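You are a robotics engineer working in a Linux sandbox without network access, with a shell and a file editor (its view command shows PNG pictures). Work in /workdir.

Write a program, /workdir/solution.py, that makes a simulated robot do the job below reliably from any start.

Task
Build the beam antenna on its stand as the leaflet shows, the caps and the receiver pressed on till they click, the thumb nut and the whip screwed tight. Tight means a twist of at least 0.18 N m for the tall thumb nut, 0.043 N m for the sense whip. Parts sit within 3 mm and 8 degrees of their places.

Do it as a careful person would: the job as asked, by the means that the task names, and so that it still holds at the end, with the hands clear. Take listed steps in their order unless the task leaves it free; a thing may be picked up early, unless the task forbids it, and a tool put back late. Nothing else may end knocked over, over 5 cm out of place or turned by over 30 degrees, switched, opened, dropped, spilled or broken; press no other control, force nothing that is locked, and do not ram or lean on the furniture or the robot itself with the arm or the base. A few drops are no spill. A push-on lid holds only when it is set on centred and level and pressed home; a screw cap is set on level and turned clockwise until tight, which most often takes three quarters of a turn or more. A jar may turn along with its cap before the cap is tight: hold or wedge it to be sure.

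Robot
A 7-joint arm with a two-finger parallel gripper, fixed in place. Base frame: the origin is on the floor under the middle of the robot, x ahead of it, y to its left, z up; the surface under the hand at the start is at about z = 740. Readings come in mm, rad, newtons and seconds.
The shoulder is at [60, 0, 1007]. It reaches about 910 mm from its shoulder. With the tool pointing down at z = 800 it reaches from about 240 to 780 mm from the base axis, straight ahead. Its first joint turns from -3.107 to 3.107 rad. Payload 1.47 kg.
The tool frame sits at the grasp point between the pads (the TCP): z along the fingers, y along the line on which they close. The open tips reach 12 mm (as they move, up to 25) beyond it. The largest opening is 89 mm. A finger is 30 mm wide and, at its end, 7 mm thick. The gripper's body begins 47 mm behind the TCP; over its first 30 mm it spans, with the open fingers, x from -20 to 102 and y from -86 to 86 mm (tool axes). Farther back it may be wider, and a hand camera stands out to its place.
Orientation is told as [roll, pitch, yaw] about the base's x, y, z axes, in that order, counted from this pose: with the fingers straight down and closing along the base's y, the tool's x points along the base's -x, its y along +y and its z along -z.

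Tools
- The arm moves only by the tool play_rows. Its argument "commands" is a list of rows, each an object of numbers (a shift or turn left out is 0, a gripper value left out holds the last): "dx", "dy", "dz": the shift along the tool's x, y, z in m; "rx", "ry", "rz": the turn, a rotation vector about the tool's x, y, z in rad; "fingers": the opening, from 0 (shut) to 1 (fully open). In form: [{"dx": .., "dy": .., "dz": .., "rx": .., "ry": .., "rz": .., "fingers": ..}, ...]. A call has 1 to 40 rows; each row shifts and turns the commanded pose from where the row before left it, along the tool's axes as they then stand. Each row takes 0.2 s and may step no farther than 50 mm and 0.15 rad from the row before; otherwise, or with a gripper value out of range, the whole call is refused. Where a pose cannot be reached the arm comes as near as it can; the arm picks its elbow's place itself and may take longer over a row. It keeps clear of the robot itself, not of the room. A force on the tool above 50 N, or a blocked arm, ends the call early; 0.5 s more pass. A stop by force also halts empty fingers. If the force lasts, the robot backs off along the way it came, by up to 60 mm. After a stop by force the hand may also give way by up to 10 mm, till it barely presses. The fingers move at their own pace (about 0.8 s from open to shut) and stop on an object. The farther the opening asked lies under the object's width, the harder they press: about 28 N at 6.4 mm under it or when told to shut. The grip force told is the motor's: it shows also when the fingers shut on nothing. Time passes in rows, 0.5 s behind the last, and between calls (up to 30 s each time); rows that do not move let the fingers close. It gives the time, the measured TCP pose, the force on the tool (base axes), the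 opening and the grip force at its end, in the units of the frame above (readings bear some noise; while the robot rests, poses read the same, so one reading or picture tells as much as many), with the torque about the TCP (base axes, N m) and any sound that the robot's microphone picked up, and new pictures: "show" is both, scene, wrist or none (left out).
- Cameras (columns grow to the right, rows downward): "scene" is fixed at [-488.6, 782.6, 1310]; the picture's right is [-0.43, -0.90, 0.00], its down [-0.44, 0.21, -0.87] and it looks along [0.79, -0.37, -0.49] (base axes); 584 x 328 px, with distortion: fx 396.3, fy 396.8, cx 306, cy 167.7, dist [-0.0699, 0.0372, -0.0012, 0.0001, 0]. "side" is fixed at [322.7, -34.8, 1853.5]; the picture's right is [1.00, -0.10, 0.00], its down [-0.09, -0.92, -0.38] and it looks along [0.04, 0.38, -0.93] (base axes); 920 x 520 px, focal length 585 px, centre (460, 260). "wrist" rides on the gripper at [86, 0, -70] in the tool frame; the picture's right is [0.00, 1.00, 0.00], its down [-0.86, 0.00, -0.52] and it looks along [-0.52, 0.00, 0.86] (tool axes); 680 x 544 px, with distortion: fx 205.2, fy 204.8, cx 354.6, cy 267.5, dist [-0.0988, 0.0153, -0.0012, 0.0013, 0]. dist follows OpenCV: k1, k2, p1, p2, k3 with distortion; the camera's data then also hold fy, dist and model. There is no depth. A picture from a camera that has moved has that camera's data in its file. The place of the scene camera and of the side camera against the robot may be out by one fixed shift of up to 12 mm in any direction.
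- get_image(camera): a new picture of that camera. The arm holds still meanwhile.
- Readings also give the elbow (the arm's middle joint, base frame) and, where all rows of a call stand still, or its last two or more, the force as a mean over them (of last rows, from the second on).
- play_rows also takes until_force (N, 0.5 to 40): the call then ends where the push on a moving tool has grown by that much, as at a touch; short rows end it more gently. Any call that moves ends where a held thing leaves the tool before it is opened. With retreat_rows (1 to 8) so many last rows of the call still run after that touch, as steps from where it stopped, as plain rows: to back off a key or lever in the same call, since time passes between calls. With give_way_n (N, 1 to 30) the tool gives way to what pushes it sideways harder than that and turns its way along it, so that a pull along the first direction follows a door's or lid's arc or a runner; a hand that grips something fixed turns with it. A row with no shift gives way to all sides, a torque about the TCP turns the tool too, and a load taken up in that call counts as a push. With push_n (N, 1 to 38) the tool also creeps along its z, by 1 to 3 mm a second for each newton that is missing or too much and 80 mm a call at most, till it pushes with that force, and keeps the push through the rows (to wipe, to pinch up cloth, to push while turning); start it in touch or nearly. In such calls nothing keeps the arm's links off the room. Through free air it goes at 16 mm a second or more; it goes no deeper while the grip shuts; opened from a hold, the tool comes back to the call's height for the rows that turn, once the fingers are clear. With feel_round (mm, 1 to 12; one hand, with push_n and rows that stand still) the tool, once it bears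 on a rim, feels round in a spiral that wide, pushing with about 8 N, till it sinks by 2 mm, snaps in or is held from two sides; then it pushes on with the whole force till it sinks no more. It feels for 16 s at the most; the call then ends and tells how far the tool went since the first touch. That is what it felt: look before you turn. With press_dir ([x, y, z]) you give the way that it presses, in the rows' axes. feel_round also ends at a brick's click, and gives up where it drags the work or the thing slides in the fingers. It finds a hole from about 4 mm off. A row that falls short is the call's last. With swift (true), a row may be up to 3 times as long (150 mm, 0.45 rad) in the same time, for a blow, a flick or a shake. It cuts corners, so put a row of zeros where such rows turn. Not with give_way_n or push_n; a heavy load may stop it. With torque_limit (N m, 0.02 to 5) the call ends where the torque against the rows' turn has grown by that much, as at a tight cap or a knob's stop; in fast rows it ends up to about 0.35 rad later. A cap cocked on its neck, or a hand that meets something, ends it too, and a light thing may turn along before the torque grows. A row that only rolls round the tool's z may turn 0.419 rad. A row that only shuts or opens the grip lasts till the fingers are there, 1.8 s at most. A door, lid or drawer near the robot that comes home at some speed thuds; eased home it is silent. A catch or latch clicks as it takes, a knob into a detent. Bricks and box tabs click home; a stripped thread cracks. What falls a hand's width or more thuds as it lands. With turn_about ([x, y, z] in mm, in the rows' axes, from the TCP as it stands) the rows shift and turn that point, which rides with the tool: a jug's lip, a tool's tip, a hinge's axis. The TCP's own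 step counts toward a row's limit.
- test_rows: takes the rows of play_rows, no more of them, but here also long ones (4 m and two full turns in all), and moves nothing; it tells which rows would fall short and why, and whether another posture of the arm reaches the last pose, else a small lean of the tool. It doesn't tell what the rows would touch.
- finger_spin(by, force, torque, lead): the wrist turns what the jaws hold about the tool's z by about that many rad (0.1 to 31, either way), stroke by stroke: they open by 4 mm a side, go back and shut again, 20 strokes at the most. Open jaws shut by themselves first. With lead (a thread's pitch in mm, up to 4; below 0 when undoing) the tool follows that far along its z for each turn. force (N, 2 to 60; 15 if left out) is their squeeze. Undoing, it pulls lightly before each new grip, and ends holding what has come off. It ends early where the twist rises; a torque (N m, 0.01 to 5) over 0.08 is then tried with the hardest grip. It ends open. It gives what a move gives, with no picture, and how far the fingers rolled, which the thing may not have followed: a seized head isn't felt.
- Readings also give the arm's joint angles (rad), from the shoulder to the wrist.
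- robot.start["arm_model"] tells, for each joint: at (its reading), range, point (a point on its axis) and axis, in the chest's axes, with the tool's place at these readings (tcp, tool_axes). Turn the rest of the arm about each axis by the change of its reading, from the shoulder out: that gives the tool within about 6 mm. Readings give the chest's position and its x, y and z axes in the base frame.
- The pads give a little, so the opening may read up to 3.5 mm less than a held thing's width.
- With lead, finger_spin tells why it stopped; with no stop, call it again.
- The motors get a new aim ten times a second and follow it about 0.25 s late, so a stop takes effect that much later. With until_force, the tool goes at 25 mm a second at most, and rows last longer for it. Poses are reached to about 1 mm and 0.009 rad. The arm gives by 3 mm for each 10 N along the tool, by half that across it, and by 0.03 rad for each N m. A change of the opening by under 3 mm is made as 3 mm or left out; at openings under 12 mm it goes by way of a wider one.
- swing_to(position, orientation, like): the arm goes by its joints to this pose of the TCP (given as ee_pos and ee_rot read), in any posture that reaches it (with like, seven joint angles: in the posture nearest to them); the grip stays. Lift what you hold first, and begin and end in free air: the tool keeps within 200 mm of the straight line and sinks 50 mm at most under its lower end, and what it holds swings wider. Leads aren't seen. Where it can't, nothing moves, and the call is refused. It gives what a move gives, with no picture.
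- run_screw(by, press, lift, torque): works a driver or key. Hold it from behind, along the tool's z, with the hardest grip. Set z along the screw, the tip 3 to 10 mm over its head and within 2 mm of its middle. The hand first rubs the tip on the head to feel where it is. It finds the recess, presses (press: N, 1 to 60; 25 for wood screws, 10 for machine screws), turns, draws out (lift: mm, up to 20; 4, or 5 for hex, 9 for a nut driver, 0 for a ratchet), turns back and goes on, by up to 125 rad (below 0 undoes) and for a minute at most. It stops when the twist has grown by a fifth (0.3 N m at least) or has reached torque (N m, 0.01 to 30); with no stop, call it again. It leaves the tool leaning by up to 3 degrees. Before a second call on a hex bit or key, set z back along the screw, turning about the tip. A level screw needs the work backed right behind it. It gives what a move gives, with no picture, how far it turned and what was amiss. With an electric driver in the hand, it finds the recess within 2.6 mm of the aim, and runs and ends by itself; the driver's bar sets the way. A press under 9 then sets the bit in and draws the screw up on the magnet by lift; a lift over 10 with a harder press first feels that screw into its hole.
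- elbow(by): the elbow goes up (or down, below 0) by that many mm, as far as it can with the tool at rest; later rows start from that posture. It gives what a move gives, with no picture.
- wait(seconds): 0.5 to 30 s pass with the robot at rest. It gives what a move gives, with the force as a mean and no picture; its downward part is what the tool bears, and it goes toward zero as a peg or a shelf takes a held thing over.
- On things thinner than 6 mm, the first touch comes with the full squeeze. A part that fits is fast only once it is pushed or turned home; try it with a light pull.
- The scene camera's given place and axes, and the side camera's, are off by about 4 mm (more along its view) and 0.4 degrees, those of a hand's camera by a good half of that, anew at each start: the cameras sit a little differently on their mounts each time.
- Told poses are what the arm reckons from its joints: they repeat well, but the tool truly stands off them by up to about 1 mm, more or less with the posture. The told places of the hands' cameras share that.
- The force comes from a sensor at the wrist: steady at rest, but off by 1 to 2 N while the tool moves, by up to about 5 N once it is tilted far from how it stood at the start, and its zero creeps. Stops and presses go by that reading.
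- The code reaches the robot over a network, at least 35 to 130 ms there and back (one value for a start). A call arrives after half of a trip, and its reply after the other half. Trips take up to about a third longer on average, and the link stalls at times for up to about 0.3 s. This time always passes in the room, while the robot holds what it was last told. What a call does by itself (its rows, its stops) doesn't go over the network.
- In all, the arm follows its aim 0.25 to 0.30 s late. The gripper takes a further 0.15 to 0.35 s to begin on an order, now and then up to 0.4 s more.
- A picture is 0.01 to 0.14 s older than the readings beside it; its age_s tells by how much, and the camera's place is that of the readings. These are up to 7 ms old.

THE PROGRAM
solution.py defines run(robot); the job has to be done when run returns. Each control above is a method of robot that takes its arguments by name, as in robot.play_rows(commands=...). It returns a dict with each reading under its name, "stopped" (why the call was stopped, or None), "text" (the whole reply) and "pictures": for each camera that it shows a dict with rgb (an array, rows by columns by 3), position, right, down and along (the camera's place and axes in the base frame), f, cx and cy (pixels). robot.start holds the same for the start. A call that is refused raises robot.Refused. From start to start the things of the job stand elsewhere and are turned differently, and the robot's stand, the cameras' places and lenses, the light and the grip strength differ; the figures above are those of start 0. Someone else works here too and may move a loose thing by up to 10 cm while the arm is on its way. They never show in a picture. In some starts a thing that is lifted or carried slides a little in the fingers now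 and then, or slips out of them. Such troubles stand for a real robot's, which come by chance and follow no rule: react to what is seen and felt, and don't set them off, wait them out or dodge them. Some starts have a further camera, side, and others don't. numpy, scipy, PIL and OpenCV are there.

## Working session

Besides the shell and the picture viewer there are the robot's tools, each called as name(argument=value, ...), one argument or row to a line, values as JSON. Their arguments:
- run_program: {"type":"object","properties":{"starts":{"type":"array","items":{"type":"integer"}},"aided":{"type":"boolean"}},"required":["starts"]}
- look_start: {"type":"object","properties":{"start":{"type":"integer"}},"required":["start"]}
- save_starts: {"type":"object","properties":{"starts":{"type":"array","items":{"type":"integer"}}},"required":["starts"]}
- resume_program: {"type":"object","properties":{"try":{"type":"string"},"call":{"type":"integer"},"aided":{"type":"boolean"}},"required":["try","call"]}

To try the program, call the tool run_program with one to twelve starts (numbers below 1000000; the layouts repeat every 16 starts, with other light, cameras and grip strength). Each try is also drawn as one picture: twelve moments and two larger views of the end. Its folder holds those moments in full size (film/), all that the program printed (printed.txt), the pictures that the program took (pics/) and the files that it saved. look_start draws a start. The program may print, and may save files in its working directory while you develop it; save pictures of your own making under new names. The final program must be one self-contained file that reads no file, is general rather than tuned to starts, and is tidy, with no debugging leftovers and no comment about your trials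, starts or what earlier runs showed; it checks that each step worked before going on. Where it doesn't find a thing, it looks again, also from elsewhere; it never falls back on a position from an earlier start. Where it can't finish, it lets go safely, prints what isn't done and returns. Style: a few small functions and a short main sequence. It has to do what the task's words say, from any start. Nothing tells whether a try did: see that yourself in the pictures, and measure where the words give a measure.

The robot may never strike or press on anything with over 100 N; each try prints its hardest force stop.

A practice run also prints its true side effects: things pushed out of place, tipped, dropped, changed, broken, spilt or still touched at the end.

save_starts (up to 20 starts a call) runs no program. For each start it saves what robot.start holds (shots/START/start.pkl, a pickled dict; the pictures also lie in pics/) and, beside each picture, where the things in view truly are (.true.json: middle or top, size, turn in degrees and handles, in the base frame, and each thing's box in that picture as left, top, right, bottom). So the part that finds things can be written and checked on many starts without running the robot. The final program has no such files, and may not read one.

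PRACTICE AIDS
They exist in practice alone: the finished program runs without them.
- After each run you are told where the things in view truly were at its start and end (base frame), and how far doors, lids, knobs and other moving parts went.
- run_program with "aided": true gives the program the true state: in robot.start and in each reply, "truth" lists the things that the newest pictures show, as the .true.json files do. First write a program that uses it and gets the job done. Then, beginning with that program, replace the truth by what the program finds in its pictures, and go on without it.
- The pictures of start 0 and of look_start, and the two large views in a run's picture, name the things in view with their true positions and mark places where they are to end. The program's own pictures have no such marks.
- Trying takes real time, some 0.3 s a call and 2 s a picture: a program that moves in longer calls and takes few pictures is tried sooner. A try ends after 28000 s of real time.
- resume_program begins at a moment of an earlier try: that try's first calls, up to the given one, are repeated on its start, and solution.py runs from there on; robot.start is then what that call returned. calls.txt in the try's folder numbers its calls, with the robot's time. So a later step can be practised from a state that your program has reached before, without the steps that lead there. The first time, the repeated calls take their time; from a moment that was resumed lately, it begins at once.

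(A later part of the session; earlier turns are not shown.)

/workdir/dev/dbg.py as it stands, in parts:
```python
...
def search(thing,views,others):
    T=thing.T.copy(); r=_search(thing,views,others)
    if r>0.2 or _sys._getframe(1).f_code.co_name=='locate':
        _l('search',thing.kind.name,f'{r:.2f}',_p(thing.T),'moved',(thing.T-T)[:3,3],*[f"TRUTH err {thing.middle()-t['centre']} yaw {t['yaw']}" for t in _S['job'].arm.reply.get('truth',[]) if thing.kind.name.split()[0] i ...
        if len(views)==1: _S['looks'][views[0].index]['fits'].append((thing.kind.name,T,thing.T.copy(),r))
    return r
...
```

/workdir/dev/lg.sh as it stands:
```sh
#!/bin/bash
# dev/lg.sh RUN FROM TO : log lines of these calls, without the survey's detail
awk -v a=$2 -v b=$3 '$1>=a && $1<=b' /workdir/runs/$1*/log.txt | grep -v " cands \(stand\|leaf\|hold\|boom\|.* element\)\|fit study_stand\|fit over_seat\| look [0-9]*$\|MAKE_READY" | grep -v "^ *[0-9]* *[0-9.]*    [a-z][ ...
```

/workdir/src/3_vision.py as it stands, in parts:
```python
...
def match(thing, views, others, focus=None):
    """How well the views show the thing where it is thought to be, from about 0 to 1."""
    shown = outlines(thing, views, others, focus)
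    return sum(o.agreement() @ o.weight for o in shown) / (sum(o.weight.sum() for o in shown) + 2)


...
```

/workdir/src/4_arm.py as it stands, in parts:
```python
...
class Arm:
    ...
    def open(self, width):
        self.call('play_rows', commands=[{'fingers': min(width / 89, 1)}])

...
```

run_program(
  starts=[120,121,122,123,124,125,126,127,128,129,130,131],
)

```text
start 120: the program ran to its end; ended at 1124 s after 610 calls; force stops 0; side effects: none; picture: runs/053_start120/film.png
truly, at the start (base frame, mm): antenna boom middle [417.0, 116.0, 759.0], turned -92.0 degrees; blue antenna element middle [638.0, -279.0, 747.0], turned -87.0 degrees; red antenna element middle [535.0, -29.0, 747.0], turned -88.0 degrees; orange antenna element middle [816.0, -124.0, 747.0], turned 98.0 degrees; yellow antenna element middle [378.0, -223.0, 747.0], turned -16.0 degrees; green antenna element middle [535.0, -140.0, 747.0], turned 164.0 degrees; purple antenna element middle [323.0, 38.0, 747.0], turned -38.0 degrees; tall thumb nut middle [574.0, 346.0, 751.0], turned -82.0 degrees; push cap middle [536.0, 619.0, 747.0], turned 146.0 degrees; push cap middle [388.0, 590.0, 747.0], turned -175.0 degrees; push cap middle [488.0, 357.0, 747.0], turned -75.0 degrees; push cap middle [454.0, 573.0, 747.0], turned 167.0 degrees; push cap middle [434.0, 407.0, 747.0], turned -147.0 degrees; push cap middle [731.0, 552.0, 747.0], turned -115.0 degrees; signal receiver middle [551.0, 269.0, 756.0], turned -105.0 degrees; sense whip middle [370.0, 534.0, 747.0], turned -4.0 degrees
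truly, at the end (base frame, mm): antenna boom middle [523.0, 157.0, 809.0], turned -90.0 degrees; blue antenna element middle [522.0, 290.0, 813.0], turned -89.0 degrees; red antenna element middle [523.0, 237.0, 813.0], turned -90.0 degrees; orange antenna element middle [523.0, 184.0, 813.0], turned 90.0 degrees; yellow antenna element middle [524.0, 96.0, 813.0], turned 91.0 degrees; green antenna element middle [524.0, 30.0, 813.0], turned -89.0 degrees; purple antenna element middle [525.0, -35.0, 813.0], turned -89.0 degrees; tall thumb nut middle [523.0, 140.0, 823.0], turned -176.0 degrees; push cap middle [523.0, 185.0, 828.0], turned -168.0 degrees; push cap middle [522.0, 291.0, 828.0], turned -174.0 degrees; push cap middle [524.0, 97.0, 828.0], turned 16.0 degrees; push cap middle [522.0, 238.0, 828.0], turned 167.0 degrees; push cap middle [524.0, 31.0, 828.0], turned -161.0 degrees; push cap middle [525.0, -35.0, 828.0], turned 125.0 degrees; signal receiver middle [522.0, 345.0, 831.0], turned -89.0 degrees; sense whip middle [522.0, 354.0, 875.0], turned -108.0 degrees
The antenna is built.
calls 610 looks 72 sim 1124s real 1725s cpu 97s

start 121: the program ran to its end; ended at 1245 s after 644 calls; force stops 0; side effects: none; picture: runs/053_start121/film.png
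truly, at the start (base frame, mm): antenna boom middle [303.0, 205.0, 759.0], turned 145.0 degrees; blue antenna element middle [716.0, 45.0, 747.0], turned 53.0 degrees; red antenna element middle [549.0, -65.0, 747.0], turned 45.0 degrees; orange antenna element middle [831.0, 171.0, 747.0], turned -174.0 degrees; yellow antenna element middle [683.0, 3.0, 747.0], turned 47.0 degrees; green antenna element middle [649.0, 253.0, 747.0], turned -10.0 degrees; purple antenna element middle [626.0, -56.0, 747.0], turned 45.0 degrees; tall thumb nut middle [143.0, 487.0, 751.0], turned 163.0 degrees; push cap middle [60.0, 542.0, 747.0], turned 130.0 degrees; push cap middle [114.0, 415.0, 747.0], turned 114.0 degrees; push cap middle [45.0, 621.0, 747.0], turned 29.0 degrees; push cap middle [398.0, 410.0, 747.0], turned 31.0 degrees; push cap middle [326.0, 353.0, 747.0], turned 153.0 degrees; push cap middle [357.0, 594.0, 747.0], turned 37.0 degrees; signal receiver middle [45.0, 476.0, 756.0], turned 173.0 degrees; sense whip middle [213.0, 420.0, 747.0], turned 89.0 degrees
truly, at the end (base frame, mm): antenna boom middle [471.0, 339.0, 809.0], turned -45.0 degrees; blue antenna element middle [376.0, 433.0, 813.0], turned 135.0 degrees; red antenna element middle [413.0, 396.0, 813.0], turned 135.0 degrees; orange antenna element middle [451.0, 359.0, 813.0], turned -45.0 degrees; yellow antenna element middle [514.0, 297.0, 813.0], turned 135.0 degrees; green antenna element middle [561.0, 251.0, 813.0], turned -45.0 degrees; purple antenna element middle [608.0, 204.0, 813.0], turned 135.0 degrees; tall thumb nut middle [483.0, 328.0, 823.0], turned 62.0 degrees; push cap middle [413.0, 396.0, 828.0], turned 130.0 degrees; push cap middle [451.0, 359.0, 828.0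], turned 115.0 degrees; push cap middle [376.0, 433.0, 828.0], turned 29.0 degrees; push cap middle [607.0, 204.0, 828.0], turned -14.0 degrees; push cap middle [514.0, 297.0, 828.0], turned 123.0 degrees; push cap middle [561.0, 251.0, 828.0], turned 37.0 degrees; signal receiver middle [337.0, 471.0, 831.0], turned -44.0 degrees; sense whip middle [331.0, 478.0, 875.0], turned 126.0 degrees
Starting the step anew: [call 143 carry step 0] the held thing left the tool; the commanded pose is now the measured one
The antenna is built.
calls 644 looks 89 sim 1245s real 1856s cpu 139s

start 122: the program ran to its end; ended at 1280 s after 662 calls; force stops 0; side effects: none; picture: runs/053_start122/film.png
truly, at the start (base frame, mm): antenna boom middle [362.0, 195.0, 759.0], turned 100.0 degrees; blue antenna element middle [582.0, 18.0, 747.0], turned 76.0 degrees; red antenna element middle [464.0, 110.0, 747.0], turned 179.0 degrees; orange antenna element middle [761.0, -121.0, 747.0], turned 51.0 degrees; yellow antenna element middle [505.0, -185.0, 747.0], turned 15.0 degrees; green antenna element middle [610.0, -106.0, 747.0], turned 4.0 degrees; purple antenna element middle [419.0, -135.0, 747.0], turned 9.0 degrees; tall thumb nut middle [487.0, 606.0, 751.0], turned -99.0 degrees; push cap middle [598.0, 367.0, 747.0], turned 91.0 degrees; push cap middle [349.0, 633.0, 747.0], turned -57.0 degrees; push cap middle [361.0, 545.0, 747.0], turned 27.0 degrees; push cap middle [465.0, 293.0, 747.0], turned -17.0 degrees; push cap middle [583.0, 448.0, 747.0], turned 89.0 degrees; push cap middle [698.0, 361.0, 747.0], turned 131.0 degrees; signal receiver middle [648.0, 396.0, 756.0], turned 91.0 degrees; sense whip middle [566.0, 307.0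, 747.0], turned -76.0 degrees
truly, at the end (base frame, mm): antenna boom middle [572.0, 207.0, 809.0], turned -89.0 degrees; blue antenna element middle [570.0, 341.0, 813.0], turned 91.0 degrees; red antenna element middle [571.0, 288.0, 813.0], turned 91.0 degrees; orange antenna element middle [572.0, 235.0, 813.0], turned 91.0 degrees; yellow antenna element middle [573.0, 147.0, 813.0], turned 91.0 degrees; green antenna element middle [574.0, 81.0, 813.0], turned 91.0 degrees; purple antenna element middle [576.0, 15.0, 813.0], turned 91.0 degrees; tall thumb nut middle [573.0, 190.0, 823.0], turned -31.0 degrees; push cap middle [575.0, 15.0, 828.0], turned 33.0 degrees; push cap middle [570.0, 341.0, 828.0], turned -56.0 degrees; push cap middle [571.0, 288.0, 828.0], turned 15.0 degrees; push cap middle [574.0, 81.0, 828.0], turned -18.0 degrees; push cap middle [572.0, 235.0, 828.0], turned 30.0 degrees; push cap middle [573.0, 147.0, 828.0], turned 100.0 degrees; signal receiver middle [569.0, 395.0, 831.0], turned -89.0 degrees; sense whip middle [569.0, 404.0, 875.0], turned 87.0 degrees
The antenna is built.
calls 662 looks 78 sim 1280s real 1892s cpu 121s

start 123: the program ran to its end; ended at 1092 s after 584 calls; force stops 0; side effects: none; picture: runs/053_start123/film.png
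truly, at the start (base frame, mm): antenna boom middle [371.0, 16.0, 759.0], turned -87.0 degrees; blue antenna element middle [547.0, -297.0, 747.0], turned 30.0 degrees; red antenna element middle [303.0, -263.0, 747.0], turned -7.0 degrees; orange antenna element middle [664.0, -346.0, 747.0], turned -11.0 degrees; yellow antenna element middle [436.0, -344.0, 747.0], turned -14.0 degrees; green antenna element middle [473.0, -122.0, 747.0], turned 136.0 degrees; purple antenna element middle [367.0, -298.0, 747.0], turned 0.0 degrees; tall thumb nut middle [296.0, 349.0, 751.0], turned 179.0 degrees; push cap middle [311.0, 175.0, 747.0], turned 41.0 degrees; push cap middle [452.0, 263.0, 747.0], turned 116.0 degrees; push cap middle [529.0, 164.0, 747.0], turned -71.0 degrees; push cap middle [500.0, 567.0, 747.0], turned 20.0 degrees; push cap middle [373.0, 398.0, 747.0], turned -95.0 degrees; push cap middle [423.0, 155.0, 747.0], turned 75.0 degrees; signal receiver middle [639.0, 280.0, 756.0], turned -62.0 degrees; sense whip middle [435.0, 322.0, 747.0], turned 41.0 degrees
truly, at the end (base frame, mm): antenna boom middle [523.0, 56.0, 809.0], turned -90.0 degrees; blue antenna element middle [523.0, 190.0, 813.0], turned 90.0 degrees; red antenna element middle [522.0, 137.0, 813.0], turned 90.0 degrees; orange antenna element middle [523.0, 84.0, 813.0], turned 90.0 degrees; yellow antenna element middle [523.0, -4.0, 813.0], turned 90.0 degrees; green antenna element middle [523.0, -70.0, 813.0], turned 90.0 degrees; purple antenna element middle [523.0, -136.0, 813.0], turned 90.0 degrees; tall thumb nut middle [523.0, 40.0, 823.0], turned 167.0 degrees; push cap middle [523.0, -70.0, 828.0], turned 71.0 degrees; push cap middle [523.0, -4.0, 828.0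], turned -4.0 degrees; push cap middle [523.0, -136.0, 828.0], turned -160.0 degrees; push cap middle [522.0, 190.0, 828.0], turned 50.0 degrees; push cap middle [523.0, 137.0, 828.0], turned -65.0 degrees; push cap middle [523.0, 84.0, 828.0], turned 46.0 degrees; signal receiver middle [522.0, 244.0, 831.0], turned -90.0 degrees; sense whip middle [522.0, 253.0, 875.0], turned 117.0 degrees
The antenna is built.
calls 584 looks 70 sim 1092s real 1699s cpu 90s

start 124: the program ran to its end; ended at 1167 s after 617 calls; force stops 0; side effects: none; picture: runs/053_start124/film.png
truly, at the start (base frame, mm): antenna boom middle [376.0, -86.0, 759.0], turned -91.0 degrees; blue antenna element middle [519.0, -448.0, 747.0], turned -151.0 degrees; red antenna element middle [310.0, -444.0, 747.0], turned -9.0 degrees; orange antenna element middle [605.0, -455.0, 747.0], turned -177.0 degrees; yellow antenna element middle [283.0, -201.0, 747.0], turned -36.0 degrees; green antenna element middle [555.0, -264.0, 747.0], turned -117.0 degrees; purple antenna element middle [397.0, -413.0, 747.0], turned -15.0 degrees; tall thumb nut middle [427.0, 163.0, 751.0], turned -35.0 degrees; push cap middle [433.0, 267.0, 747.0], turned 106.0 degrees; push cap middle [380.0, 211.0, 747.0], turned -70.0 degrees; push cap middle [540.0, 40.0, 747.0], turned 40.0 degrees; push cap middle [364.0, 305.0, 747.0], turned -81.0 degrees; push cap middle [294.0, 241.0, 747.0], turned 122.0 degrees; push cap middle [630.0, -26.0, 747.0], turned 19.0 degrees; signal receiver middle [434.0, 378.0, 756.0], turned 85.0 degrees; sense whip middle [296.0, 158.0, 747.0], turned -37.0 degrees
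truly, at the end (base frame, mm): antenna boom middle [523.0, -43.0, 809.0], turned -90.0 degrees; blue antenna element middle [524.0, 90.0, 813.0], turned -90.0 degrees; red antenna element middle [523.0, 37.0, 813.0], turned 90.0 degrees; orange antenna element middle [523.0, -16.0, 813.0], turned -90.0 degrees; yellow antenna element middle [523.0, -104.0, 813.0], turned -90.0 degrees; green antenna element middle [523.0, -169.0, 813.0], turned -90.0 degrees; purple antenna element middle [523.0, -235.0, 813.0], turned 90.0 degrees; tall thumb nut middle [523.0, -60.0, 823.0], turned 16.0 degrees; push cap middle [523.0, -15.0, 828.0], turned 105.0 degrees; push cap middle [523.0, -103.0, 828.0], turned -40.0 degrees; push cap middle [523.0, -235.0, 828.0], turned -20.0 degrees; push cap middle [523.0, 91.0, 828.0], turned -80.0 degrees; push cap middle [523.0, 38.0, 828.0], turned 122.0 degrees; push cap middle [523.0, -169.0, 828.0], turned 64.0 degrees; signal receiver middle [523.0, 145.0, 831.0], turned -90.0 degrees; sense whip middle [523.0, 154.0, 875.0], turned 61.0 degrees
Starting the step anew: [call 33 carry step 0] the held thing left the tool; the commanded pose is now the measured one
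The antenna is built.
calls 617 looks 83 sim 1167s real 1782s cpu 111s

start 125: the program ran to its end; ended at 1155 s after 591 calls; force stops 0; side effects: none; picture: runs/053_start125/film.png
truly, at the start (base frame, mm): antenna boom middle [272.0, 109.0, 759.0], turned -94.0 degrees; blue antenna element middle [537.0, -319.0, 747.0], turned 17.0 degrees; red antenna element middle [321.0, -356.0, 747.0], turned 11.0 degrees; orange antenna element middle [802.0, -317.0, 747.0], turned -100.0 degrees; yellow antenna element middle [481.0, -164.0, 747.0], turned -98.0 degrees; green antenna element middle [609.0, -184.0, 747.0], turned 3.0 degrees; purple antenna element middle [457.0, -288.0, 747.0], turned 3.0 degrees; tall thumb nut middle [433.0, 425.0, 751.0], turned -138.0 degrees; push cap middle [382.0, 341.0, 747.0], turned -39.0 degrees; push cap middle [503.0, 158.0, 747.0], turned -81.0 degrees; push cap middle [672.0, 381.0, 747.0], turned 173.0 degrees; push cap middle [459.0, 308.0, 747.0], turned -74.0 degrees; push cap middle [435.0, 358.0, 747.0], turned 102.0 degrees; push cap middle [325.0, 121.0, 747.0], turned 179.0 degrees; signal receiver middle [612.0, 258.0, 756.0], turned -85.0 degrees; sense whip middle [515.0, 221.0, 747.0], turned -91.0 degrees
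truly, at the end (base frame, mm): antenna boom middle [523.0, 56.0, 809.0], turned -90.0 degrees; blue antenna element middle [525.0, 189.0, 813.0], turned 90.0 degrees; red antenna element middle [524.0, 136.0, 813.0], turned 89.0 degrees; orange antenna element middle [524.0, 84.0, 813.0], turned -91.0 degrees; yellow antenna element middle [523.0, -4.0, 813.0], turned -90.0 degrees; green antenna element middle [523.0, -71.0, 813.0], turned 89.0 degrees; purple antenna element middle [522.0, -136.0, 813.0], turned 89.0 degrees; tall thumb nut middle [523.0, 40.0, 823.0], turned 178.0 degrees; push cap middle [525.0, 190.0, 828.0], turned -39.0 degrees; push cap middle [523.0, -4.0, 828.0], turned -80.0 degrees; push cap middle [522.0, -70.0, 828.0], turned 112.0 degrees; push cap middle [524.0, 84.0, 828.0], turned -90.0 degrees; push cap middle [524.0, 137.0, 828.0], turned 132.0 degrees; push cap middle [522.0, -136.0, 828.0], turned 148.0 degrees; signal receiver middle [525.0, 244.0, 831.0], turned -90.0 degrees; sense whip middle [525.0, 253.0, 875.0], turned -114.0 degrees
The antenna is built.
calls 591 looks 70 sim 1155s real 1730s cpu 90s

start 126: the program ran to its end; ended at 1137 s after 571 calls; force stops 0; side effects: none; picture: runs/053_start126/film.png
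truly, at the start (base frame, mm): antenna boom middle [350.0, 19.0, 759.0], turned -91.0 degrees; blue antenna element middle [424.0, -173.0, 747.0], turned 7.0 degrees; red antenna element middle [291.0, -307.0, 747.0], turned -169.0 degrees; orange antenna element middle [631.0, -98.0, 747.0], turned 175.0 degrees; yellow antenna element middle [523.0, -121.0, 747.0], turned 47.0 degrees; green antenna element middle [684.0, -376.0, 747.0], turned -4.0 degrees; purple antenna element middle [457.0, -385.0, 747.0], turned -139.0 degrees; tall thumb nut middle [558.0, 191.0, 751.0], turned 128.0 degrees; push cap middle [654.0, 396.0, 747.0], turned 0.0 degrees; push cap middle [285.0, 181.0, 747.0], turned 45.0 degrees; push cap middle [401.0, 200.0, 747.0], turned 79.0 degrees; push cap middle [380.0, 371.0, 747.0], turned 57.0 degrees; push cap middle [500.0, 288.0, 747.0], turned 8.0 degrees; push cap middle [349.0, 452.0, 747.0], turned 86.0 degrees; signal receiver middle [531.0, 437.0, 760.0], turned 10.0 degrees; sense whip middle [445.0, 387.0, 747.0], turned 107.0 degrees
truly, at the end (base frame, mm): antenna boom middle [523.0, 56.0, 809.0], turned -90.0 degrees; blue antenna element middle [524.0, 190.0, 813.0], turned 90.0 degrees; red antenna element middle [523.0, 137.0, 813.0], turned -90.0 degrees; orange antenna element middle [523.0, 84.0, 813.0], turned -90.0 degrees; yellow antenna element middle [522.0, -4.0, 813.0], turned 89.0 degrees; green antenna element middle [522.0, -70.0, 813.0], turned 89.0 degrees; purple antenna element middle [521.0, -136.0, 813.0], turned -90.0 degrees; tall thumb nut middle [523.0, 40.0, 823.0], turned -166.0 degrees; push cap middle [523.0, 84.0, 828.0], turned 0.0 degrees; push cap middle [522.0, -4.0, 828.0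], turned 44.0 degrees; push cap middle [521.0, -136.0, 828.0], turned -86.0 degrees; push cap middle [523.0, 137.0, 828.0], turned 87.0 degrees; push cap middle [522.0, -70.0, 828.0], turned -112.0 degrees; push cap middle [524.0, 190.0, 828.0], turned 86.0 degrees; signal receiver middle [524.0, 244.0, 831.0], turned -90.0 degrees; sense whip middle [524.0, 253.0, 875.0], turned 118.0 degrees
The antenna is built.
calls 571 looks 74 sim 1137s real 1748s cpu 101s

start 127: the program ran to its end; ended at 1630 s after 841 calls; force stops 0; side effects: none; picture: runs/053_start127/film.png
truly, at the start (base frame, mm): antenna boom middle [330.0, -183.0, 759.0], turned 90.0 degrees; blue antenna element middle [480.0, -482.0, 747.0], turned -164.0 degrees; red antenna element middle [352.0, -492.0, 747.0], turned 151.0 degrees; orange antenna element middle [646.0, -526.0, 747.0], turned -157.0 degrees; yellow antenna element middle [441.0, -356.0, 747.0], turned -85.0 degrees; green antenna element middle [750.0, -385.0, 747.0], turned -112.0 degrees; purple antenna element middle [561.0, -277.0, 747.0], turned -82.0 degrees; tall thumb nut middle [622.0, -6.0, 751.0], turned -6.0 degrees; push cap middle [391.0, 273.0, 747.0], turned 38.0 degrees; push cap middle [674.0, 302.0, 747.0], turned -67.0 degrees; push cap middle [293.0, 200.0, 747.0], turned 13.0 degrees; push cap middle [470.0, 188.0, 747.0], turned 43.0 degrees; push cap middle [491.0, 89.0, 747.0], turned 46.0 degrees; push cap middle [583.0, 89.0, 747.0], turned -162.0 degrees; signal receiver middle [657.0, 168.0, 756.0], turned 79.0 degrees; sense whip middle [315.0, 82.0, 747.0], turned 66.0 degrees
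truly, at the end (base frame, mm): antenna boom middle [523.0, -94.0, 809.0], turned -89.0 degrees; blue antenna element middle [522.0, 40.0, 813.0], turned -89.0 degrees; red antenna element middle [522.0, -13.0, 813.0], turned 91.0 degrees; orange antenna element middle [523.0, -66.0, 813.0], turned -90.0 degrees; yellow antenna element middle [524.0, -154.0, 813.0], turned -89.0 degrees; green antenna element middle [524.0, -220.0, 813.0], turned -89.0 degrees; purple antenna element middle [525.0, -286.0, 813.0], turned -89.0 degrees; tall thumb nut middle [523.0, -110.0, 823.0], turned 14.0 degrees; push cap middle [522.0, -13.0, 828.0], turned 38.0 degrees; push cap middle [522.0, 40.0, 828.0], turned -67.0 degrees; push cap middle [523.0, -66.0, 828.0], turned 43.0 degrees; push cap middle [524.0, -220.0, 828.0], turned 29.0 degrees; push cap middle [524.0, -154.0, 828.0], turned 76.0 degrees; push cap middle [525.0, -286.0, 828.0], turned 138.0 degrees; signal receiver middle [521.0, 94.0, 831.0], turned -89.0 degrees; sense whip middle [521.0, 103.0, 875.0], turned 73.0 degrees
Starting the step anew: [call 282 insert step 0] the boom does not go on
Starting the step anew: [call 333 carry step 0] stopped in row 2: the held thing left the tool; the commanded pose is now the measured one
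Starting the step anew: [call 539 carry step 7] the held thing left the tool; the commanded pose is now the measured one
The antenna is built.
calls 841 looks 115 sim 1630s real 2419s cpu 314s

start 128: the program ran to its end; ended at 1191 s after 630 calls; force stops 0; side effects: none; picture: runs/053_start128/film.png
truly, at the start (base frame, mm): antenna boom middle [298.0, 303.0, 759.0], turned 140.0 degrees; blue antenna element middle [842.0, 338.0, 747.0], turned 47.0 degrees; red antenna element middle [537.0, 80.0, 747.0], turned 77.0 degrees; orange antenna element middle [598.0, 211.0, 747.0], turned 46.0 degrees; yellow antenna element middle [619.0, 133.0, 747.0], turned 45.0 degrees; green antenna element middle [740.0, 178.0, 747.0], turned -106.0 degrees; purple antenna element middle [628.0, 342.0, 747.0], turned -71.0 degrees; tall thumb nut middle [269.0, 614.0, 751.0], turned -128.0 degrees; push cap middle [100.0, 777.0, 747.0], turned 60.0 degrees; push cap middle [101.0, 712.0, 747.0], turned 67.0 degrees; push cap middle [6.0, 534.0, 747.0], turned -44.0 degrees; push cap middle [347.0, 686.0, 747.0], turned 165.0 degrees; push cap middle [186.0, 605.0, 747.0], turned 64.0 degrees; push cap middle [242.0, 499.0, 747.0], turned 162.0 degrees; signal receiver middle [273.0, 432.0, 756.0], turned -162.0 degrees; sense whip middle [332.0, 611.0, 747.0], turned -154.0 degrees
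truly, at the end (base frame, mm): antenna boom middle [436.0, 446.0, 809.0], turned -45.0 degrees; blue antenna element middle [341.0, 541.0, 813.0], turned 135.0 degrees; red antenna element middle [379.0, 503.0, 813.0], turned 135.0 degrees; orange antenna element middle [416.0, 465.0, 813.0], turned 135.0 degrees; yellow antenna element middle [478.0, 403.0, 813.0], turned 135.0 degrees; green antenna element middle [525.0, 356.0, 813.0], turned -45.0 degrees; purple antenna element middle [571.0, 310.0, 813.0], turned -45.0 degrees; tall thumb nut middle [447.0, 434.0, 823.0], turned 75.0 degrees; push cap middle [341.0, 541.0, 828.0], turned 105.0 degrees; push cap middle [416.0, 465.0, 828.0], turned 67.0 degrees; push cap middle [379.0, 503.0, 828.0], turned -45.0 degrees; push cap middle [525.0, 356.0, 828.0], turned 120.0 degrees; push cap middle [478.0, 403.0, 828.0], turned 64.0 degrees; push cap middle [571.0, 310.0, 828.0], turned 71.0 degrees; signal receiver middle [303.0, 579.0, 831.0], turned -45.0 degrees; sense whip middle [297.0, 585.0, 875.0], turned -60.0 degrees
The antenna is built.
calls 630 looks 74 sim 1191s real 1793s cpu 105s

start 129: the program ran to its end; ended at 1171 s after 620 calls; force stops 0; side effects: none; picture: runs/053_start129/film.png
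truly, at the start (base frame, mm): antenna boom middle [343.0, 107.0, 759.0], turned -91.0 degrees; blue antenna element middle [508.0, -281.0, 747.0], turned -180.0 degrees; red antenna element middle [277.0, -250.0, 747.0], turned 170.0 degrees; orange antenna element middle [388.0, -24.0, 747.0], turned -1.0 degrees; yellow antenna element middle [593.0, -312.0, 747.0], turned -140.0 degrees; green antenna element middle [549.0, -103.0, 747.0], turned -63.0 degrees; purple antenna element middle [390.0, -250.0, 747.0], turned -18.0 degrees; tall thumb nut middle [423.0, 131.0, 751.0], turned -83.0 degrees; push cap middle [516.0, 228.0, 747.0], turned 87.0 degrees; push cap middle [285.0, 91.0, 747.0], turned -78.0 degrees; push cap middle [390.0, 280.0, 747.0], turned -149.0 degrees; push cap middle [525.0, 296.0, 747.0], turned 83.0 degrees; push cap middle [448.0, 282.0, 747.0], turned -142.0 degrees; push cap middle [726.0, 323.0, 747.0], turned -9.0 degrees; signal receiver middle [483.0, 519.0, 756.0], turned 52.0 degrees; sense whip middle [303.0, 363.0, 747.0], turned 159.0 degrees
truly, at the end (base frame, mm): antenna boom middle [523.0, 56.0, 809.0], turned -90.0 degrees; blue antenna element middle [523.0, 190.0, 813.0], turned -90.0 degrees; red antenna element middle [523.0, 137.0, 813.0], turned -90.0 degrees; orange antenna element middle [523.0, 84.0, 813.0], turned 90.0 degrees; yellow antenna element middle [523.0, -4.0, 813.0], turned -90.0 degrees; green antenna element middle [523.0, -70.0, 813.0], turned -90.0 degrees; purple antenna element middle [523.0, -136.0, 813.0], turned 90.0 degrees; tall thumb nut middle [523.0, 40.0, 823.0], turned -125.0 degrees; push cap middle [523.0, -136.0, 828.0], turned -4.0 degrees; push cap middle [522.0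, 190.0, 828.0], turned 13.0 degrees; push cap middle [523.0, 84.0, 828.0], turned -149.0 degrees; push cap middle [523.0, -4.0, 828.0], turned -7.0 degrees; push cap middle [523.0, -70.0, 828.0], turned -171.0 degrees; push cap middle [523.0, 137.0, 828.0], turned -99.0 degrees; signal receiver middle [522.0, 244.0, 831.0], turned -90.0 degrees; sense whip middle [522.0, 253.0, 875.0], turned 107.0 degrees
Starting the step anew: [call 32 grasp step 0] there is no way to take the whip
The antenna is built.
calls 620 looks 88 sim 1171s real 1784s cpu 130s

start 130: the program ran to its end; ended at 1022 s after 535 calls; force stops 0; side effects: none; picture: runs/053_start130/film.png
truly, at the start (base frame, mm): antenna boom middle [308.0, -55.0, 759.0], turned -94.0 degrees; blue antenna element middle [469.0, -472.0, 747.0], turned -9.0 degrees; red antenna element middle [389.0, -517.0, 747.0], turned -13.0 degrees; orange antenna element middle [569.0, -203.0, 747.0], turned -109.0 degrees; yellow antenna element middle [417.0, -163.0, 747.0], turned -6.0 degrees; green antenna element middle [629.0, -373.0, 747.0], turned 5.0 degrees; purple antenna element middle [371.0, -335.0, 747.0], turned 93.0 degrees; tall thumb nut middle [632.0, 80.0, 751.0], turned 82.0 degrees; push cap middle [477.0, 313.0, 747.0], turned 34.0 degrees; push cap middle [472.0, 155.0, 747.0], turned -61.0 degrees; push cap middle [372.0, 217.0, 747.0], turned -128.0 degrees; push cap middle [676.0, 152.0, 747.0], turned -52.0 degrees; push cap middle [507.0, 41.0, 747.0], turned 180.0 degrees; push cap middle [360.0, 61.0, 747.0], turned -151.0 degrees; signal receiver middle [396.0, 336.0, 756.0], turned -98.0 degrees; sense whip middle [712.0, 228.0, 747.0], turned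 -31.0 degrees
truly, at the end (base frame, mm): antenna boom middle [523.0, -44.0, 809.0], turned -90.0 degrees; blue antenna element middle [524.0, 90.0, 813.0], turned 90.0 degrees; red antenna element middle [524.0, 37.0, 813.0], turned 90.0 degrees; orange antenna element middle [523.0, -16.0, 813.0], turned -90.0 degrees; yellow antenna element middle [523.0, -104.0, 813.0], turned 90.0 degrees; green antenna element middle [523.0, -170.0, 813.0], turned 90.0 degrees; purple antenna element middle [523.0, -236.0, 813.0], turned 90.0 degrees; tall thumb nut middle [523.0, -60.0, 823.0], turned -178.0 degrees; push cap middle [524.0, 90.0, 828.0], turned 34.0 degrees; push cap middle [523.0, -170.0, 828.0], turned 134.0 degrees; push cap middle [523.0, 37.0, 828.0], turned -127.0 degrees; push cap middle [523.0, -104.0, 828.0], turned -68.0 degrees; push cap middle [523.0, -16.0, 828.0], turned 150.0 degrees; push cap middle [522.0, -236.0, 828.0], turned 119.0 degrees; signal receiver middle [524.0, 144.0, 831.0], turned -91.0 degrees; sense whip middle [524.0, 153.0, 875.0], turned -119.0 degrees
The antenna is built.
calls 535 looks 66 sim 1022s real 1624s cpu 92s

start 131: the program ran to its end; ended at 1115 s after 576 calls; force stops 0; side effects: none; picture: runs/053_start131/film.png
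truly, at the start (base frame, mm): antenna boom middle [316.0, 240.0, 759.0], turned -44.0 degrees; blue antenna element middle [691.0, 176.0, 747.0], turned -14.0 degrees; red antenna element middle [524.0, -32.0, 747.0], turned -134.0 degrees; orange antenna element middle [526.0, 222.0, 747.0], turned 3.0 degrees; yellow antenna element middle [383.0, 87.0, 747.0], turned 65.0 degrees; green antenna element middle [465.0, 157.0, 747.0], turned 39.0 degrees; purple antenna element middle [672.0, -18.0, 747.0], turned 82.0 degrees; tall thumb nut middle [139.0, 344.0, 751.0], turned -167.0 degrees; push cap middle [356.0, 556.0, 747.0], turned 32.0 degrees; push cap middle [148.0, 736.0, 747.0], turned -10.0 degrees; push cap middle [-3.0, 465.0, 747.0], turned 73.0 degrees; push cap middle [308.0, 595.0, 747.0], turned 117.0 degrees; push cap middle [296.0, 537.0, 747.0], turned -129.0 degrees; push cap middle [380.0, 462.0, 747.0], turned -96.0 degrees; signal receiver middle [92.0, 601.0, 756.0], turned 94.0 degrees; sense whip middle [148.0, 526.0, 747.0], turned 25.0 degrees
truly, at the end (base frame, mm): antenna boom middle [436.0, 374.0, 809.0], turned -44.0 degrees; blue antenna element middle [340.0, 469.0, 813.0], turned -44.0 degrees; red antenna element middle [378.0, 431.0, 813.0], turned -44.0 degrees; orange antenna element middle [416.0, 394.0, 813.0], turned -45.0 degrees; yellow antenna element middle [479.0, 332.0, 813.0], turned 135.0 degrees; green antenna element middle [526.0, 286.0, 813.0], turned 135.0 degrees; purple antenna element middle [572.0, 240.0, 813.0], turned 136.0 degrees; tall thumb nut middle [447.0, 363.0, 823.0], turned -148.0 degrees; push cap middle [526.0, 286.0, 828.0], turned -18.0 degrees; push cap middle [416.0, 394.0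, 828.0], turned 22.0 degrees; push cap middle [378.0, 431.0, 828.0], turned 73.0 degrees; push cap middle [479.0, 332.0, 828.0], turned 22.0 degrees; push cap middle [340.0, 468.0, 828.0], turned -128.0 degrees; push cap middle [573.0, 240.0, 828.0], turned 144.0 degrees; signal receiver middle [302.0, 506.0, 831.0], turned -45.0 degrees; sense whip middle [295.0, 512.0, 875.0], turned 168.0 degrees
The antenna is built.
calls 576 looks 70 sim 1115s real 1721s cpu 97s
```

```bash
cd /workdir; dev/lg.sh 053_start127 178 225 | cut -c1-175 | grep -v "fit propped" | head -70; dev/lg.sh 053_start127 275 360 | cut -c1-175 | grep -v "fit propped\|fit refit\|swing\| look" | head -70
```

```text
178 . play_ n1 look [522.9 -60.2 855.2] y-89.9 t0.2 F [ 0.  -0.2 -0.6] o 16.1 27.1
178 fit carry boom 0.44 [523.5 -109.6 820.4] y-89.8 t5.7 moved [ 0.43  0.54 -6.96] turned 5.8 
178 fit insert stand 0.60 [523.5 -108.9 740.3] y-89.9 t0.1 moved [0.02 0.86 0.34] turned 0.3 
179 . play_ n2 [522.9 -56.8 847.5] y-90.1 t5.7 F [ 0.2 -2.3 -2. ] o 16.1 26.8
180 . play_ n15 F4 [523.8 -56.8 836.3] y-90.0 t5.6 F [-0.4 -1.1 -1.2] o 16.1 27.0 stopped in row 9: the force on the tool changed by as much as was aske
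181 . play_ n9 F4 [522.7 -57.2 832.2] y-90.0 t5.6 F [-0.1 -1.1 -1.7] o 16.1 27.3 stopped in row 4: the force on the tool changed by as much as was aske
182 . play_ n1 [522.9 -56.6 847.6] y-90.0 t5.7 F [ 0.2 -2.6 -2.3] o 16.1 27.1
183 . play_ n1 [522.9 -56.6 847.9] y-90.1 t5.6 F [ 0.  -2.4 -2.3] o 16.1 26.6
184 . play_ n15 F4 [523.1 -57.1 837.3] y-90.0 t5.6 F [ 0.2 -2.5 -1.6] o 16.1 27.2 stopped in row 9: the force on the tool changed by as much as was aske
185 . play_ n10 F4 [522.5 -57.3 830.5] y-89.9 t5.6 F [ 0.4 -1.4 -1.9] o 16.1 26.7 stopped in row 6: the force on the tool changed by as much as was aske
186 . play_ n1 [522.8 -56.6 848.1] y-90.1 t5.7 F [ 0.3 -2.6 -2.4] o 16.1 26.8
187 . play_ n1 [522.9 -56.6 848.1] y-90.0 t5.7 F [-0.2 -0.7 -1.3] o 16.1 26.5
188 . play_ n15 F4 [522.9 -57.2 826.9] y-90.0 t5.6 F [0.1 0.4 0.2] o 16.1 27.5 stopped in row 13: the force on the tool changed by as much as was ask
189 . play_ n4 F4 [522.9 -57.2 826.9] y-90.0 t5.6 F [0.  0.3 0.5] o 16.1 26.8 stopped in row 3: the force on the tool changed by as much as was aske
190 . play_ n1 [523.0 -56.8 846.9] y-90.0 t5.6 F [-0.4 -0.3 -1.6] o 16.1 27.0
191 . play_ n1 [523.1 -56.6 847.4] y-90.1 t5.8 F [-0.5 -2.3 -1.1] o 16.1 26.9
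192 . play_ n15 F4 [523.2 -56.9 835.8] y-90.1 t5.9 F [ 0.3 -2.2 -1.7] o 16.1 26.6 stopped in row 8: the force on the tool changed by as much as was aske
193 . play_ n9 F4 [523.3 -56.8 835.3] y-90.3 t6.2 F [ 0.7 -2.4 -0.8] o 16.1 26.9 stopped in row 3: the force on the tool changed by as much as was aske
194 . play_ n1 [523.2 -56.7 847.0] y-90.2 t5.8 F [ 0.6 -3.  -2.2] o 16.1 27.0
195 . play_ n1 [522.2 -56.6 847.6] y-90.1 t5.8 F [ 1.1 -1.6 -1.9] o 16.1 27.1
196 . play_ n15 F4 [522.6 -57.1 834.6] y-90.1 t5.8 F [ 1.4 -0.9 -2.3] o 16.1 27.4 stopped in row 9: the force on the tool changed by as much as was aske
197 . play_ n8 F4 [522.4 -57.2 830.4] y-90.1 t5.9 F [ 1.9 -2.6 -1.8] o 16.1 26.6 stopped in row 5: the force on the tool changed by as much as was aske
198 . play_ n1 [522.2 -56.3 847.2] y-90.1 t6.0 F [ 1.  -1.3 -2.6] o 16.1 27.5
199 . play_ n1 [523.7 -56.6 848.0] y-90.2 t5.9 F [-0.2  0.4 -1.6] o 16.1 26.9
200 . play_ n15 F4 [523.5 -57.1 829.2] y-90.0 t5.9 F [-0.5 -0.5 -1.3] o 16.1 26.5 stopped in row 12: the force on the tool changed by as much as was ask
201 . play_ n6 F4 [523.5 -57.2 827.0] y-90.0 t6.0 F [-1.4 -0.1  0.1] o 16.1 27.1 stopped in row 4: the force on the tool changed by as much as was aske
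202 . play_ n1 [523.8 -56.7 847.2] y-90.0 t5.9 F [-0.6  0.2 -1.2] o 16.1 27.2
203 . play_ n1 [523.5 -56.4 847.4] y-90.0 t6.1 F [ 0.6 -2.3 -1.6] o 16.1 26.6
204 . play_ n15 F4 [522.9 -57.1 831.5] y-90.3 t6.2 F [ 0.2 -1.9 -1.3] o 16.1 26.5 stopped in row 11: the force on the tool changed by as much as was ask
205 . play_ n7 F4 [522.6 -57.2 830.7] y-89.9 t5.8 F [-0.4 -3.1 -0.9] o 16.1 27.3 stopped in row 3: the force on the tool changed by as much as was aske
206 . play_ n1 [522.5 -56.6 847.3] y-90.0 t5.9 F [-0.9 -3.6 -1.9] o 16.1 27.0
207 . play_ n1 [523.2 -57.2 848.2] y-89.8 t5.6 F [-0.1  0.4 -1.6] o 16.1 27.0
208 . play_ n15 F4 [522.6 -57.3 827.0] y-89.8 t5.7 F [0.4 0.6 0. ] o 16.1 27.0 stopped in row 13: the force on the tool changed by as much as was ask
209 . play_ n4 F4 [522.5 -57.3 827.0] y-89.9 t5.7 F [-0.3  0.4  0.5] o 16.1 27.2 stopped in row 3: the force on the tool changed by as much as was aske
210 . play_ n1 [523.1 -56.8 847.0] y-89.9 t5.6 F [-0.3  0.1 -1.7] o 16.1 26.9
211 . play_ n1 [524.2 -56.5 847.2] y-90.3 t5.9 F [-3.3 -1.6  0.5] o 16.1 26.9
212 . play_ n15 F4 [524.2 -56.9 836.2] y-90.2 t5.9 F [-3.1 -0.8  0.8] o 16.1 26.9 stopped in row 9: the force on the tool changed by as much as was aske
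213 . play_ n9 F4 [524.4 -56.8 836.1] y-90.4 t6.1 F [-3.  -1.1  1.1] o 16.1 26.9 stopped in row 3: the force on the tool changed by as much as was aske
214 . play_ n1 [524.0 -56.7 846.2] y-90.1 t5.7 F [-1.6 -1.5 -2.5] o 16.1 27.1
215 . play_ n1 [523.2 -56.5 847.4] y-90.0 t5.9 F [ 0.2 -2.6 -2. ] o 16.1 26.7
216 . play_ n15 F4 [522.4 -56.9 832.8] y-89.9 t6.1 F [ 0.5 -2.4 -1.4] o 16.1 26.7 stopped in row 11: the force on the tool changed by as much as was ask
217 . play_ n7 F4 [522.3 -57.1 832.2] y-89.9 t5.9 F [ 0.8 -2.3 -1.6] o 16.1 27.5 stopped in row 3: the force on the tool changed by as much as was aske
218 . play_ n1 [522.0 -56.7 847.3] y-89.9 t5.9 F [ 0.  -2.  -1.6] o 16.1 27.3
219 . play_ n1 [523.8 -58.3 847.1] y-90.1 t5.7 F [-1.6  1.4 -2. ] o 16.1 26.7
220 . play_ n15 F4 [523.6 -58.1 846.1] y-90.1 t5.8 F [-1.7  0.9 -1.7] o 16.1 26.8 stopped in row 3: the force on the tool changed by as much as was aske
221 . play_ n14 F4 [524.2 -58.1 845.4] y-90.2 t5.9 F [-0.8  0.6 -1.1] o 16.1 26.4 stopped in row 3: the force on the tool changed by as much as was aske
222 . play_ n1 [524.2 -58.4 846.3] y-90.2 t5.7 F [-0.8  2.2 -2.3] o 16.1 27.3
223 . play_ n1 [524.3 -56.6 847.4] y-90.4 t6.0 F [-1.9 -1.4 -1. ] o 16.1 26.9
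224 . play_ n15 F4 [524.5 -56.6 836.2] y-90.6 t6.4 F [-1.7 -2.  -0.6] o 16.1 27.3 stopped in row 8: the force on the tool changed by as much as was aske
225 . play_ n9 F4 [524.3 -56.7 836.2] y-90.6 t6.2 F [-2.1 -1.8 -0.6] o 16.1 26.7 stopped in row 3: the force on the tool changed by as much as was aske
275 . play_ n1 [523.3 -55.9 847.4] y-91.0 t6.5 F [ 0.3 -2.3 -2. ] o 16.1 27.3
276 . play_ n15 F4 [524.0 -56.4 834.3] y-91.1 t6.8 F [ 0.1  0.1 -1.3] o 16.1 26.8 stopped in row 10: the force on the tool changed by as much as was ask
277 . play_ n8 F4 [523.8 -56.5 827.3] y-90.8 t7.0 F [ 0.6  0.  -1.7] o 16.1 26.5 stopped in row 6: the force on the tool changed by as much as was aske
278 . play_ n1 [523.2 -56.3 847.5] y-91.1 t6.9 F [ 0.5  0.7 -1.6] o 16.1 26.9
279 . play_ n1 [519.0 -60.2 849.4] y-91.1 t7.2 F [0.9 1.9 2.4] o 16.1 26.3
280 . play_ n15 F4 [517.9 -61.0 849.3] y-91.3 t7.0 F [-0.2  0.9 -1. ] o 16.1 27.2 stopped in row 3: the force on the tool changed by as much as was aske
281 . play_ n16 F4 [518.8 -60.5 849.4] y-91.3 t7.1 F [-0.2  1.2  0.3] o 16.1 27.2 stopped in row 3: the force on the tool changed by as much as was aske
282 . play_ n1 [518.7 -60.4 849.2] y-91.2 t7.3 F [-0.2  2.1  3.3] o 16.1 26.6
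282 SETBACK the boom does not go on
282 LET_GO
283 . play_ n2 [517.8 -59.1 904.5] y-91.2 t7.0 F [ 0.   0.5 -1.6] o 16.1 27.0
288 . play_ n40 F3 [329.3 -216.4 777.5] y90.4 t0.6 F [-0.3  0.8  0.2] o 16.1 26.8 stopped in row 39: the force on the tool changed by as much as was ask
289 . play_ n6 F3 [329.3 -216.4 777.6] y90.4 t0.5 F [-0.7  0.7  0.5] o 16.1 26.7 stopped in row 2: the force on the tool changed by as much as was aske
289 RELEASE
290 . play_ n1 o24 [329.3 -216.5 777.5] y90.4 t0.5 F [-0.2  0.6 -0.1] o 23.4 0.0
291 . play_ n2 [329.2 -217.0 822.7] y90.4 t0.4 F [-0.4  0.5  0.1] o 23.4 0.0
292 . play_ n3 [328.7 -216.3 900.2] y90.4 t0.4 F [-0.3  0.5 -0.6] o 23.4 0.1
292 SURVEY
292 LOOK_ROUND
293 . play_ n1 o89 [329.0 -216.5 900.0] y90.4 t0.4 F [ 0.   0.5 -0.1] o 88.9 0.0
303 LOOK_CLOSELY
310 REVIEW
310 STUDY_STAND
310 LOOK_CLOSELY
317 STUDY boom[328.9 -165.7 739.9] y90.4 t1.0
317 LOOK_CLOSELY
324 propped boom [329.2 -165.7 740.3] y90.4 t0.6
324 search boom 0.71 [329.1 -165.6 740.2] y90.4 t1.0 moved [0.19 0.09 0.28]
324 search boom 0.71 [329.3 -165.6 740.3] y90.4 t0.3 moved [-0.04 -0.    0.04]
324 search boom 0.71 [329.3 -165.6 740.3] y90.4 t0.3 moved [-0.05  0.3  -0.01]
324 search boom 0.45 [321.0 -121.9 748.7] y90.4 t90.5 moved [-0.04  2.53  0.13]
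324 search boom 0.44 [321.5 -190.5 748.5] y90.4 t90.2 moved [ 0.01 -2.16  0.09]
324 search boom 0.47 [337.5 -166.6 748.7] y90.4 t90.3 moved [0.03 4.4  0.23]
324 search boom 0.45 [337.6 -189.0 748.6] y90.4 t90.1 moved [ 0.04 -0.39  0.12]
324 search boom 0.71 [329.2 -165.6 740.3] y90.4 t0.7 moved [-0.02  0.12 -0.08]
324 LAY_OUT
324 MOUNT_NEXT boom
324 GRASP boom[329.3 -165.6 740.3] y90.4 t0.3
325 . play_ n1 o30 [311.8 -171.9 890.0] y-108.8 t0.0 F [ 0.   0.4 -0.2] o 30.1 0.0
326 . play_ n1 [311.7 -171.7 899.6] y-108.8 t0.1 F [ 0.   0.5 -0.1] o 30.1 0.0
328 . play_ n3 [329.9 -216.0 813.9] y-89.5 t0.3 F [ 0.1  0.6 -0.5] o 30.1 0.0
328 LOCATE boom[329.3 -165.6 740.3] y90.4 t0.3
329 search boom 0.59 [329.4 -165.5 740.3] y90.3 t0.2 moved [0.07 0.11 0.02]
330 . play_ n1 [329.8 -215.6 813.7] y-89.4 t0.2 F [-0.1  0.6 -0.2] o 30.1 0.0
331 . play_ n9 F4 [329.8 -215.5 768.4] y-89.4 t0.3 F [0.  0.4 0.1] o 30.1 0.0
332 . play_ n1 o0 [329.8 -215.5 768.5] y-89.5 t0.2 F [-0.1  0.6  0. ] o 16.1 27.0
332 plan width 16 grip [-50.0 0.0 28.2] y180.0 t0.1 target [523.4 -109.7 790.4] y-89.5 t0.2
332 INSERT
332 CARRY
333 . play_ n2 [329.6 -215.4 818.2] y-89.4 t0.2 F [-0.1  0.4  0. ] o 0.0 21.3 stopped in row 2: the held thing left the tool; the commanded pose is 
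333 SETBACK stopped in row 2: the held thing left the tool; the commanded pose is now the measured one
333 LET_GO
333 RELEASE
334 . play_ n1 o24 [329.6 -215.4 818.2] y-89.4 t0.2 F [ 0.   0.5 -0.1] o 24.1 0.0
335 . play_ n2 [328.9 -215.1 862.7] y-89.4 t0.2 F [ 0.   0.6 -0.2] o 24.1 0.0
336 . play_ n2 [329.0 -215.2 900.1] y-89.4 t0.2 F [-0.2  0.5 -0.4] o 24.1 0.1
336 SURVEY
336 LOOK_ROUND
337 . play_ n1 o89 [329.1 -215.3 900.4] y-89.4 t0.2 F [ 0.   0.5 -0.3] o 88.5 0.0
347 LOOK_CLOSELY
354 REVIEW
354 STUDY_STAND
354 LOOK_CLOSELY
```

```bash
cd /workdir && python3 - <<'P'
import glob,re,numpy as np
for f in sorted(glob.glob('runs/053*/log.txt')):
    L=open(f).read().split('\n'); big=[]; ins=[]; ctx=''
    for i,l in enumerate(L):
        m=re.match(r'\s*(\d+)\s+[\d.]+\s+([A-Z_]{4,})',l)
        if m: ctx=m.group(2)
        m=re.search(r'\. swing .*? F \[(.*?)\]',l)
        if m:
            F=np.array(m.group(1).split(),float)
            if np.linalg.norm(F)>3.2: big.append((l.split()[0],F.tolist()))
    t=open(f).read()
    n=[len(re.findall(r' F4 ',s.split('RELEASE')[0].split('PRESS')[0].split('SCREW')[0])) for s in t.split('INSERT')[1:]]
    print(f[5:17],'swingF',big,'tries',n, 'refused',t.count('REFUSED'))
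P
```

```text
053_start120 swingF [] tries [1, 1, 1, 1, 1, 2, 1, 1, 1, 1, 1, 1, 1, 1, 1, 1] refused 0
053_start121 swingF [('31', [-1.4, -2.8, -0.7]), ('608', [-1.4, -3.4, -0.3]), ('609', [-2.0, -2.9, -0.4])] tries [1, 1, 5, 1, 1, 1, 1, 1, 1, 1, 1, 1, 1, 1, 1, 1] refused 0
053_start122 swingF [] tries [1, 1, 1, 1, 1, 1, 1, 1, 1, 1, 1, 1, 1, 1, 1, 1] refused 1
053_start123 swingF [] tries [1, 1, 1, 1, 1, 1, 1, 2, 1, 1, 1, 1, 1, 1, 4, 1] refused 0
053_start124 swingF [] tries [1, 1, 1, 1, 1, 1, 1, 1, 1, 1, 1, 1, 1, 1, 4, 1] refused 0
053_start125 swingF [] tries [1, 1, 1, 1, 1, 1, 1, 1, 1, 1, 1, 1, 1, 1, 1, 1] refused 0
053_start126 swingF [] tries [1, 1, 1, 1, 1, 1, 1, 1, 1, 1, 1, 1, 1, 1, 1, 1] refused 0
053_start127 swingF [] tries [52, 0, 1, 1, 1, 2, 1, 1, 1, 0, 1, 1, 1, 1, 1, 1, 1, 1, 1] refused 0
053_start128 swingF [] tries [1, 1, 1, 1, 1, 1, 2, 9, 1, 1, 1, 1, 1, 1, 1, 1] refused 0
053_start129 swingF [] tries [1, 1, 1, 1, 1, 1, 2, 1, 1, 1, 1, 1, 1, 1, 1, 1] refused 0
053_start130 swingF [('480', [-1.8, -3.0, -1.9]), ('502', [-2.0, -4.0, -2.4])] tries [2, 1, 1, 2, 1, 1, 2, 1, 1, 1, 1, 1, 1, 1, 1, 1] refused 0
053_start131 swingF [] tries [1, 1, 1, 2, 1, 1, 2, 1, 1, 1, 1, 1, 1, 1, 1, 1] refused 0
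```

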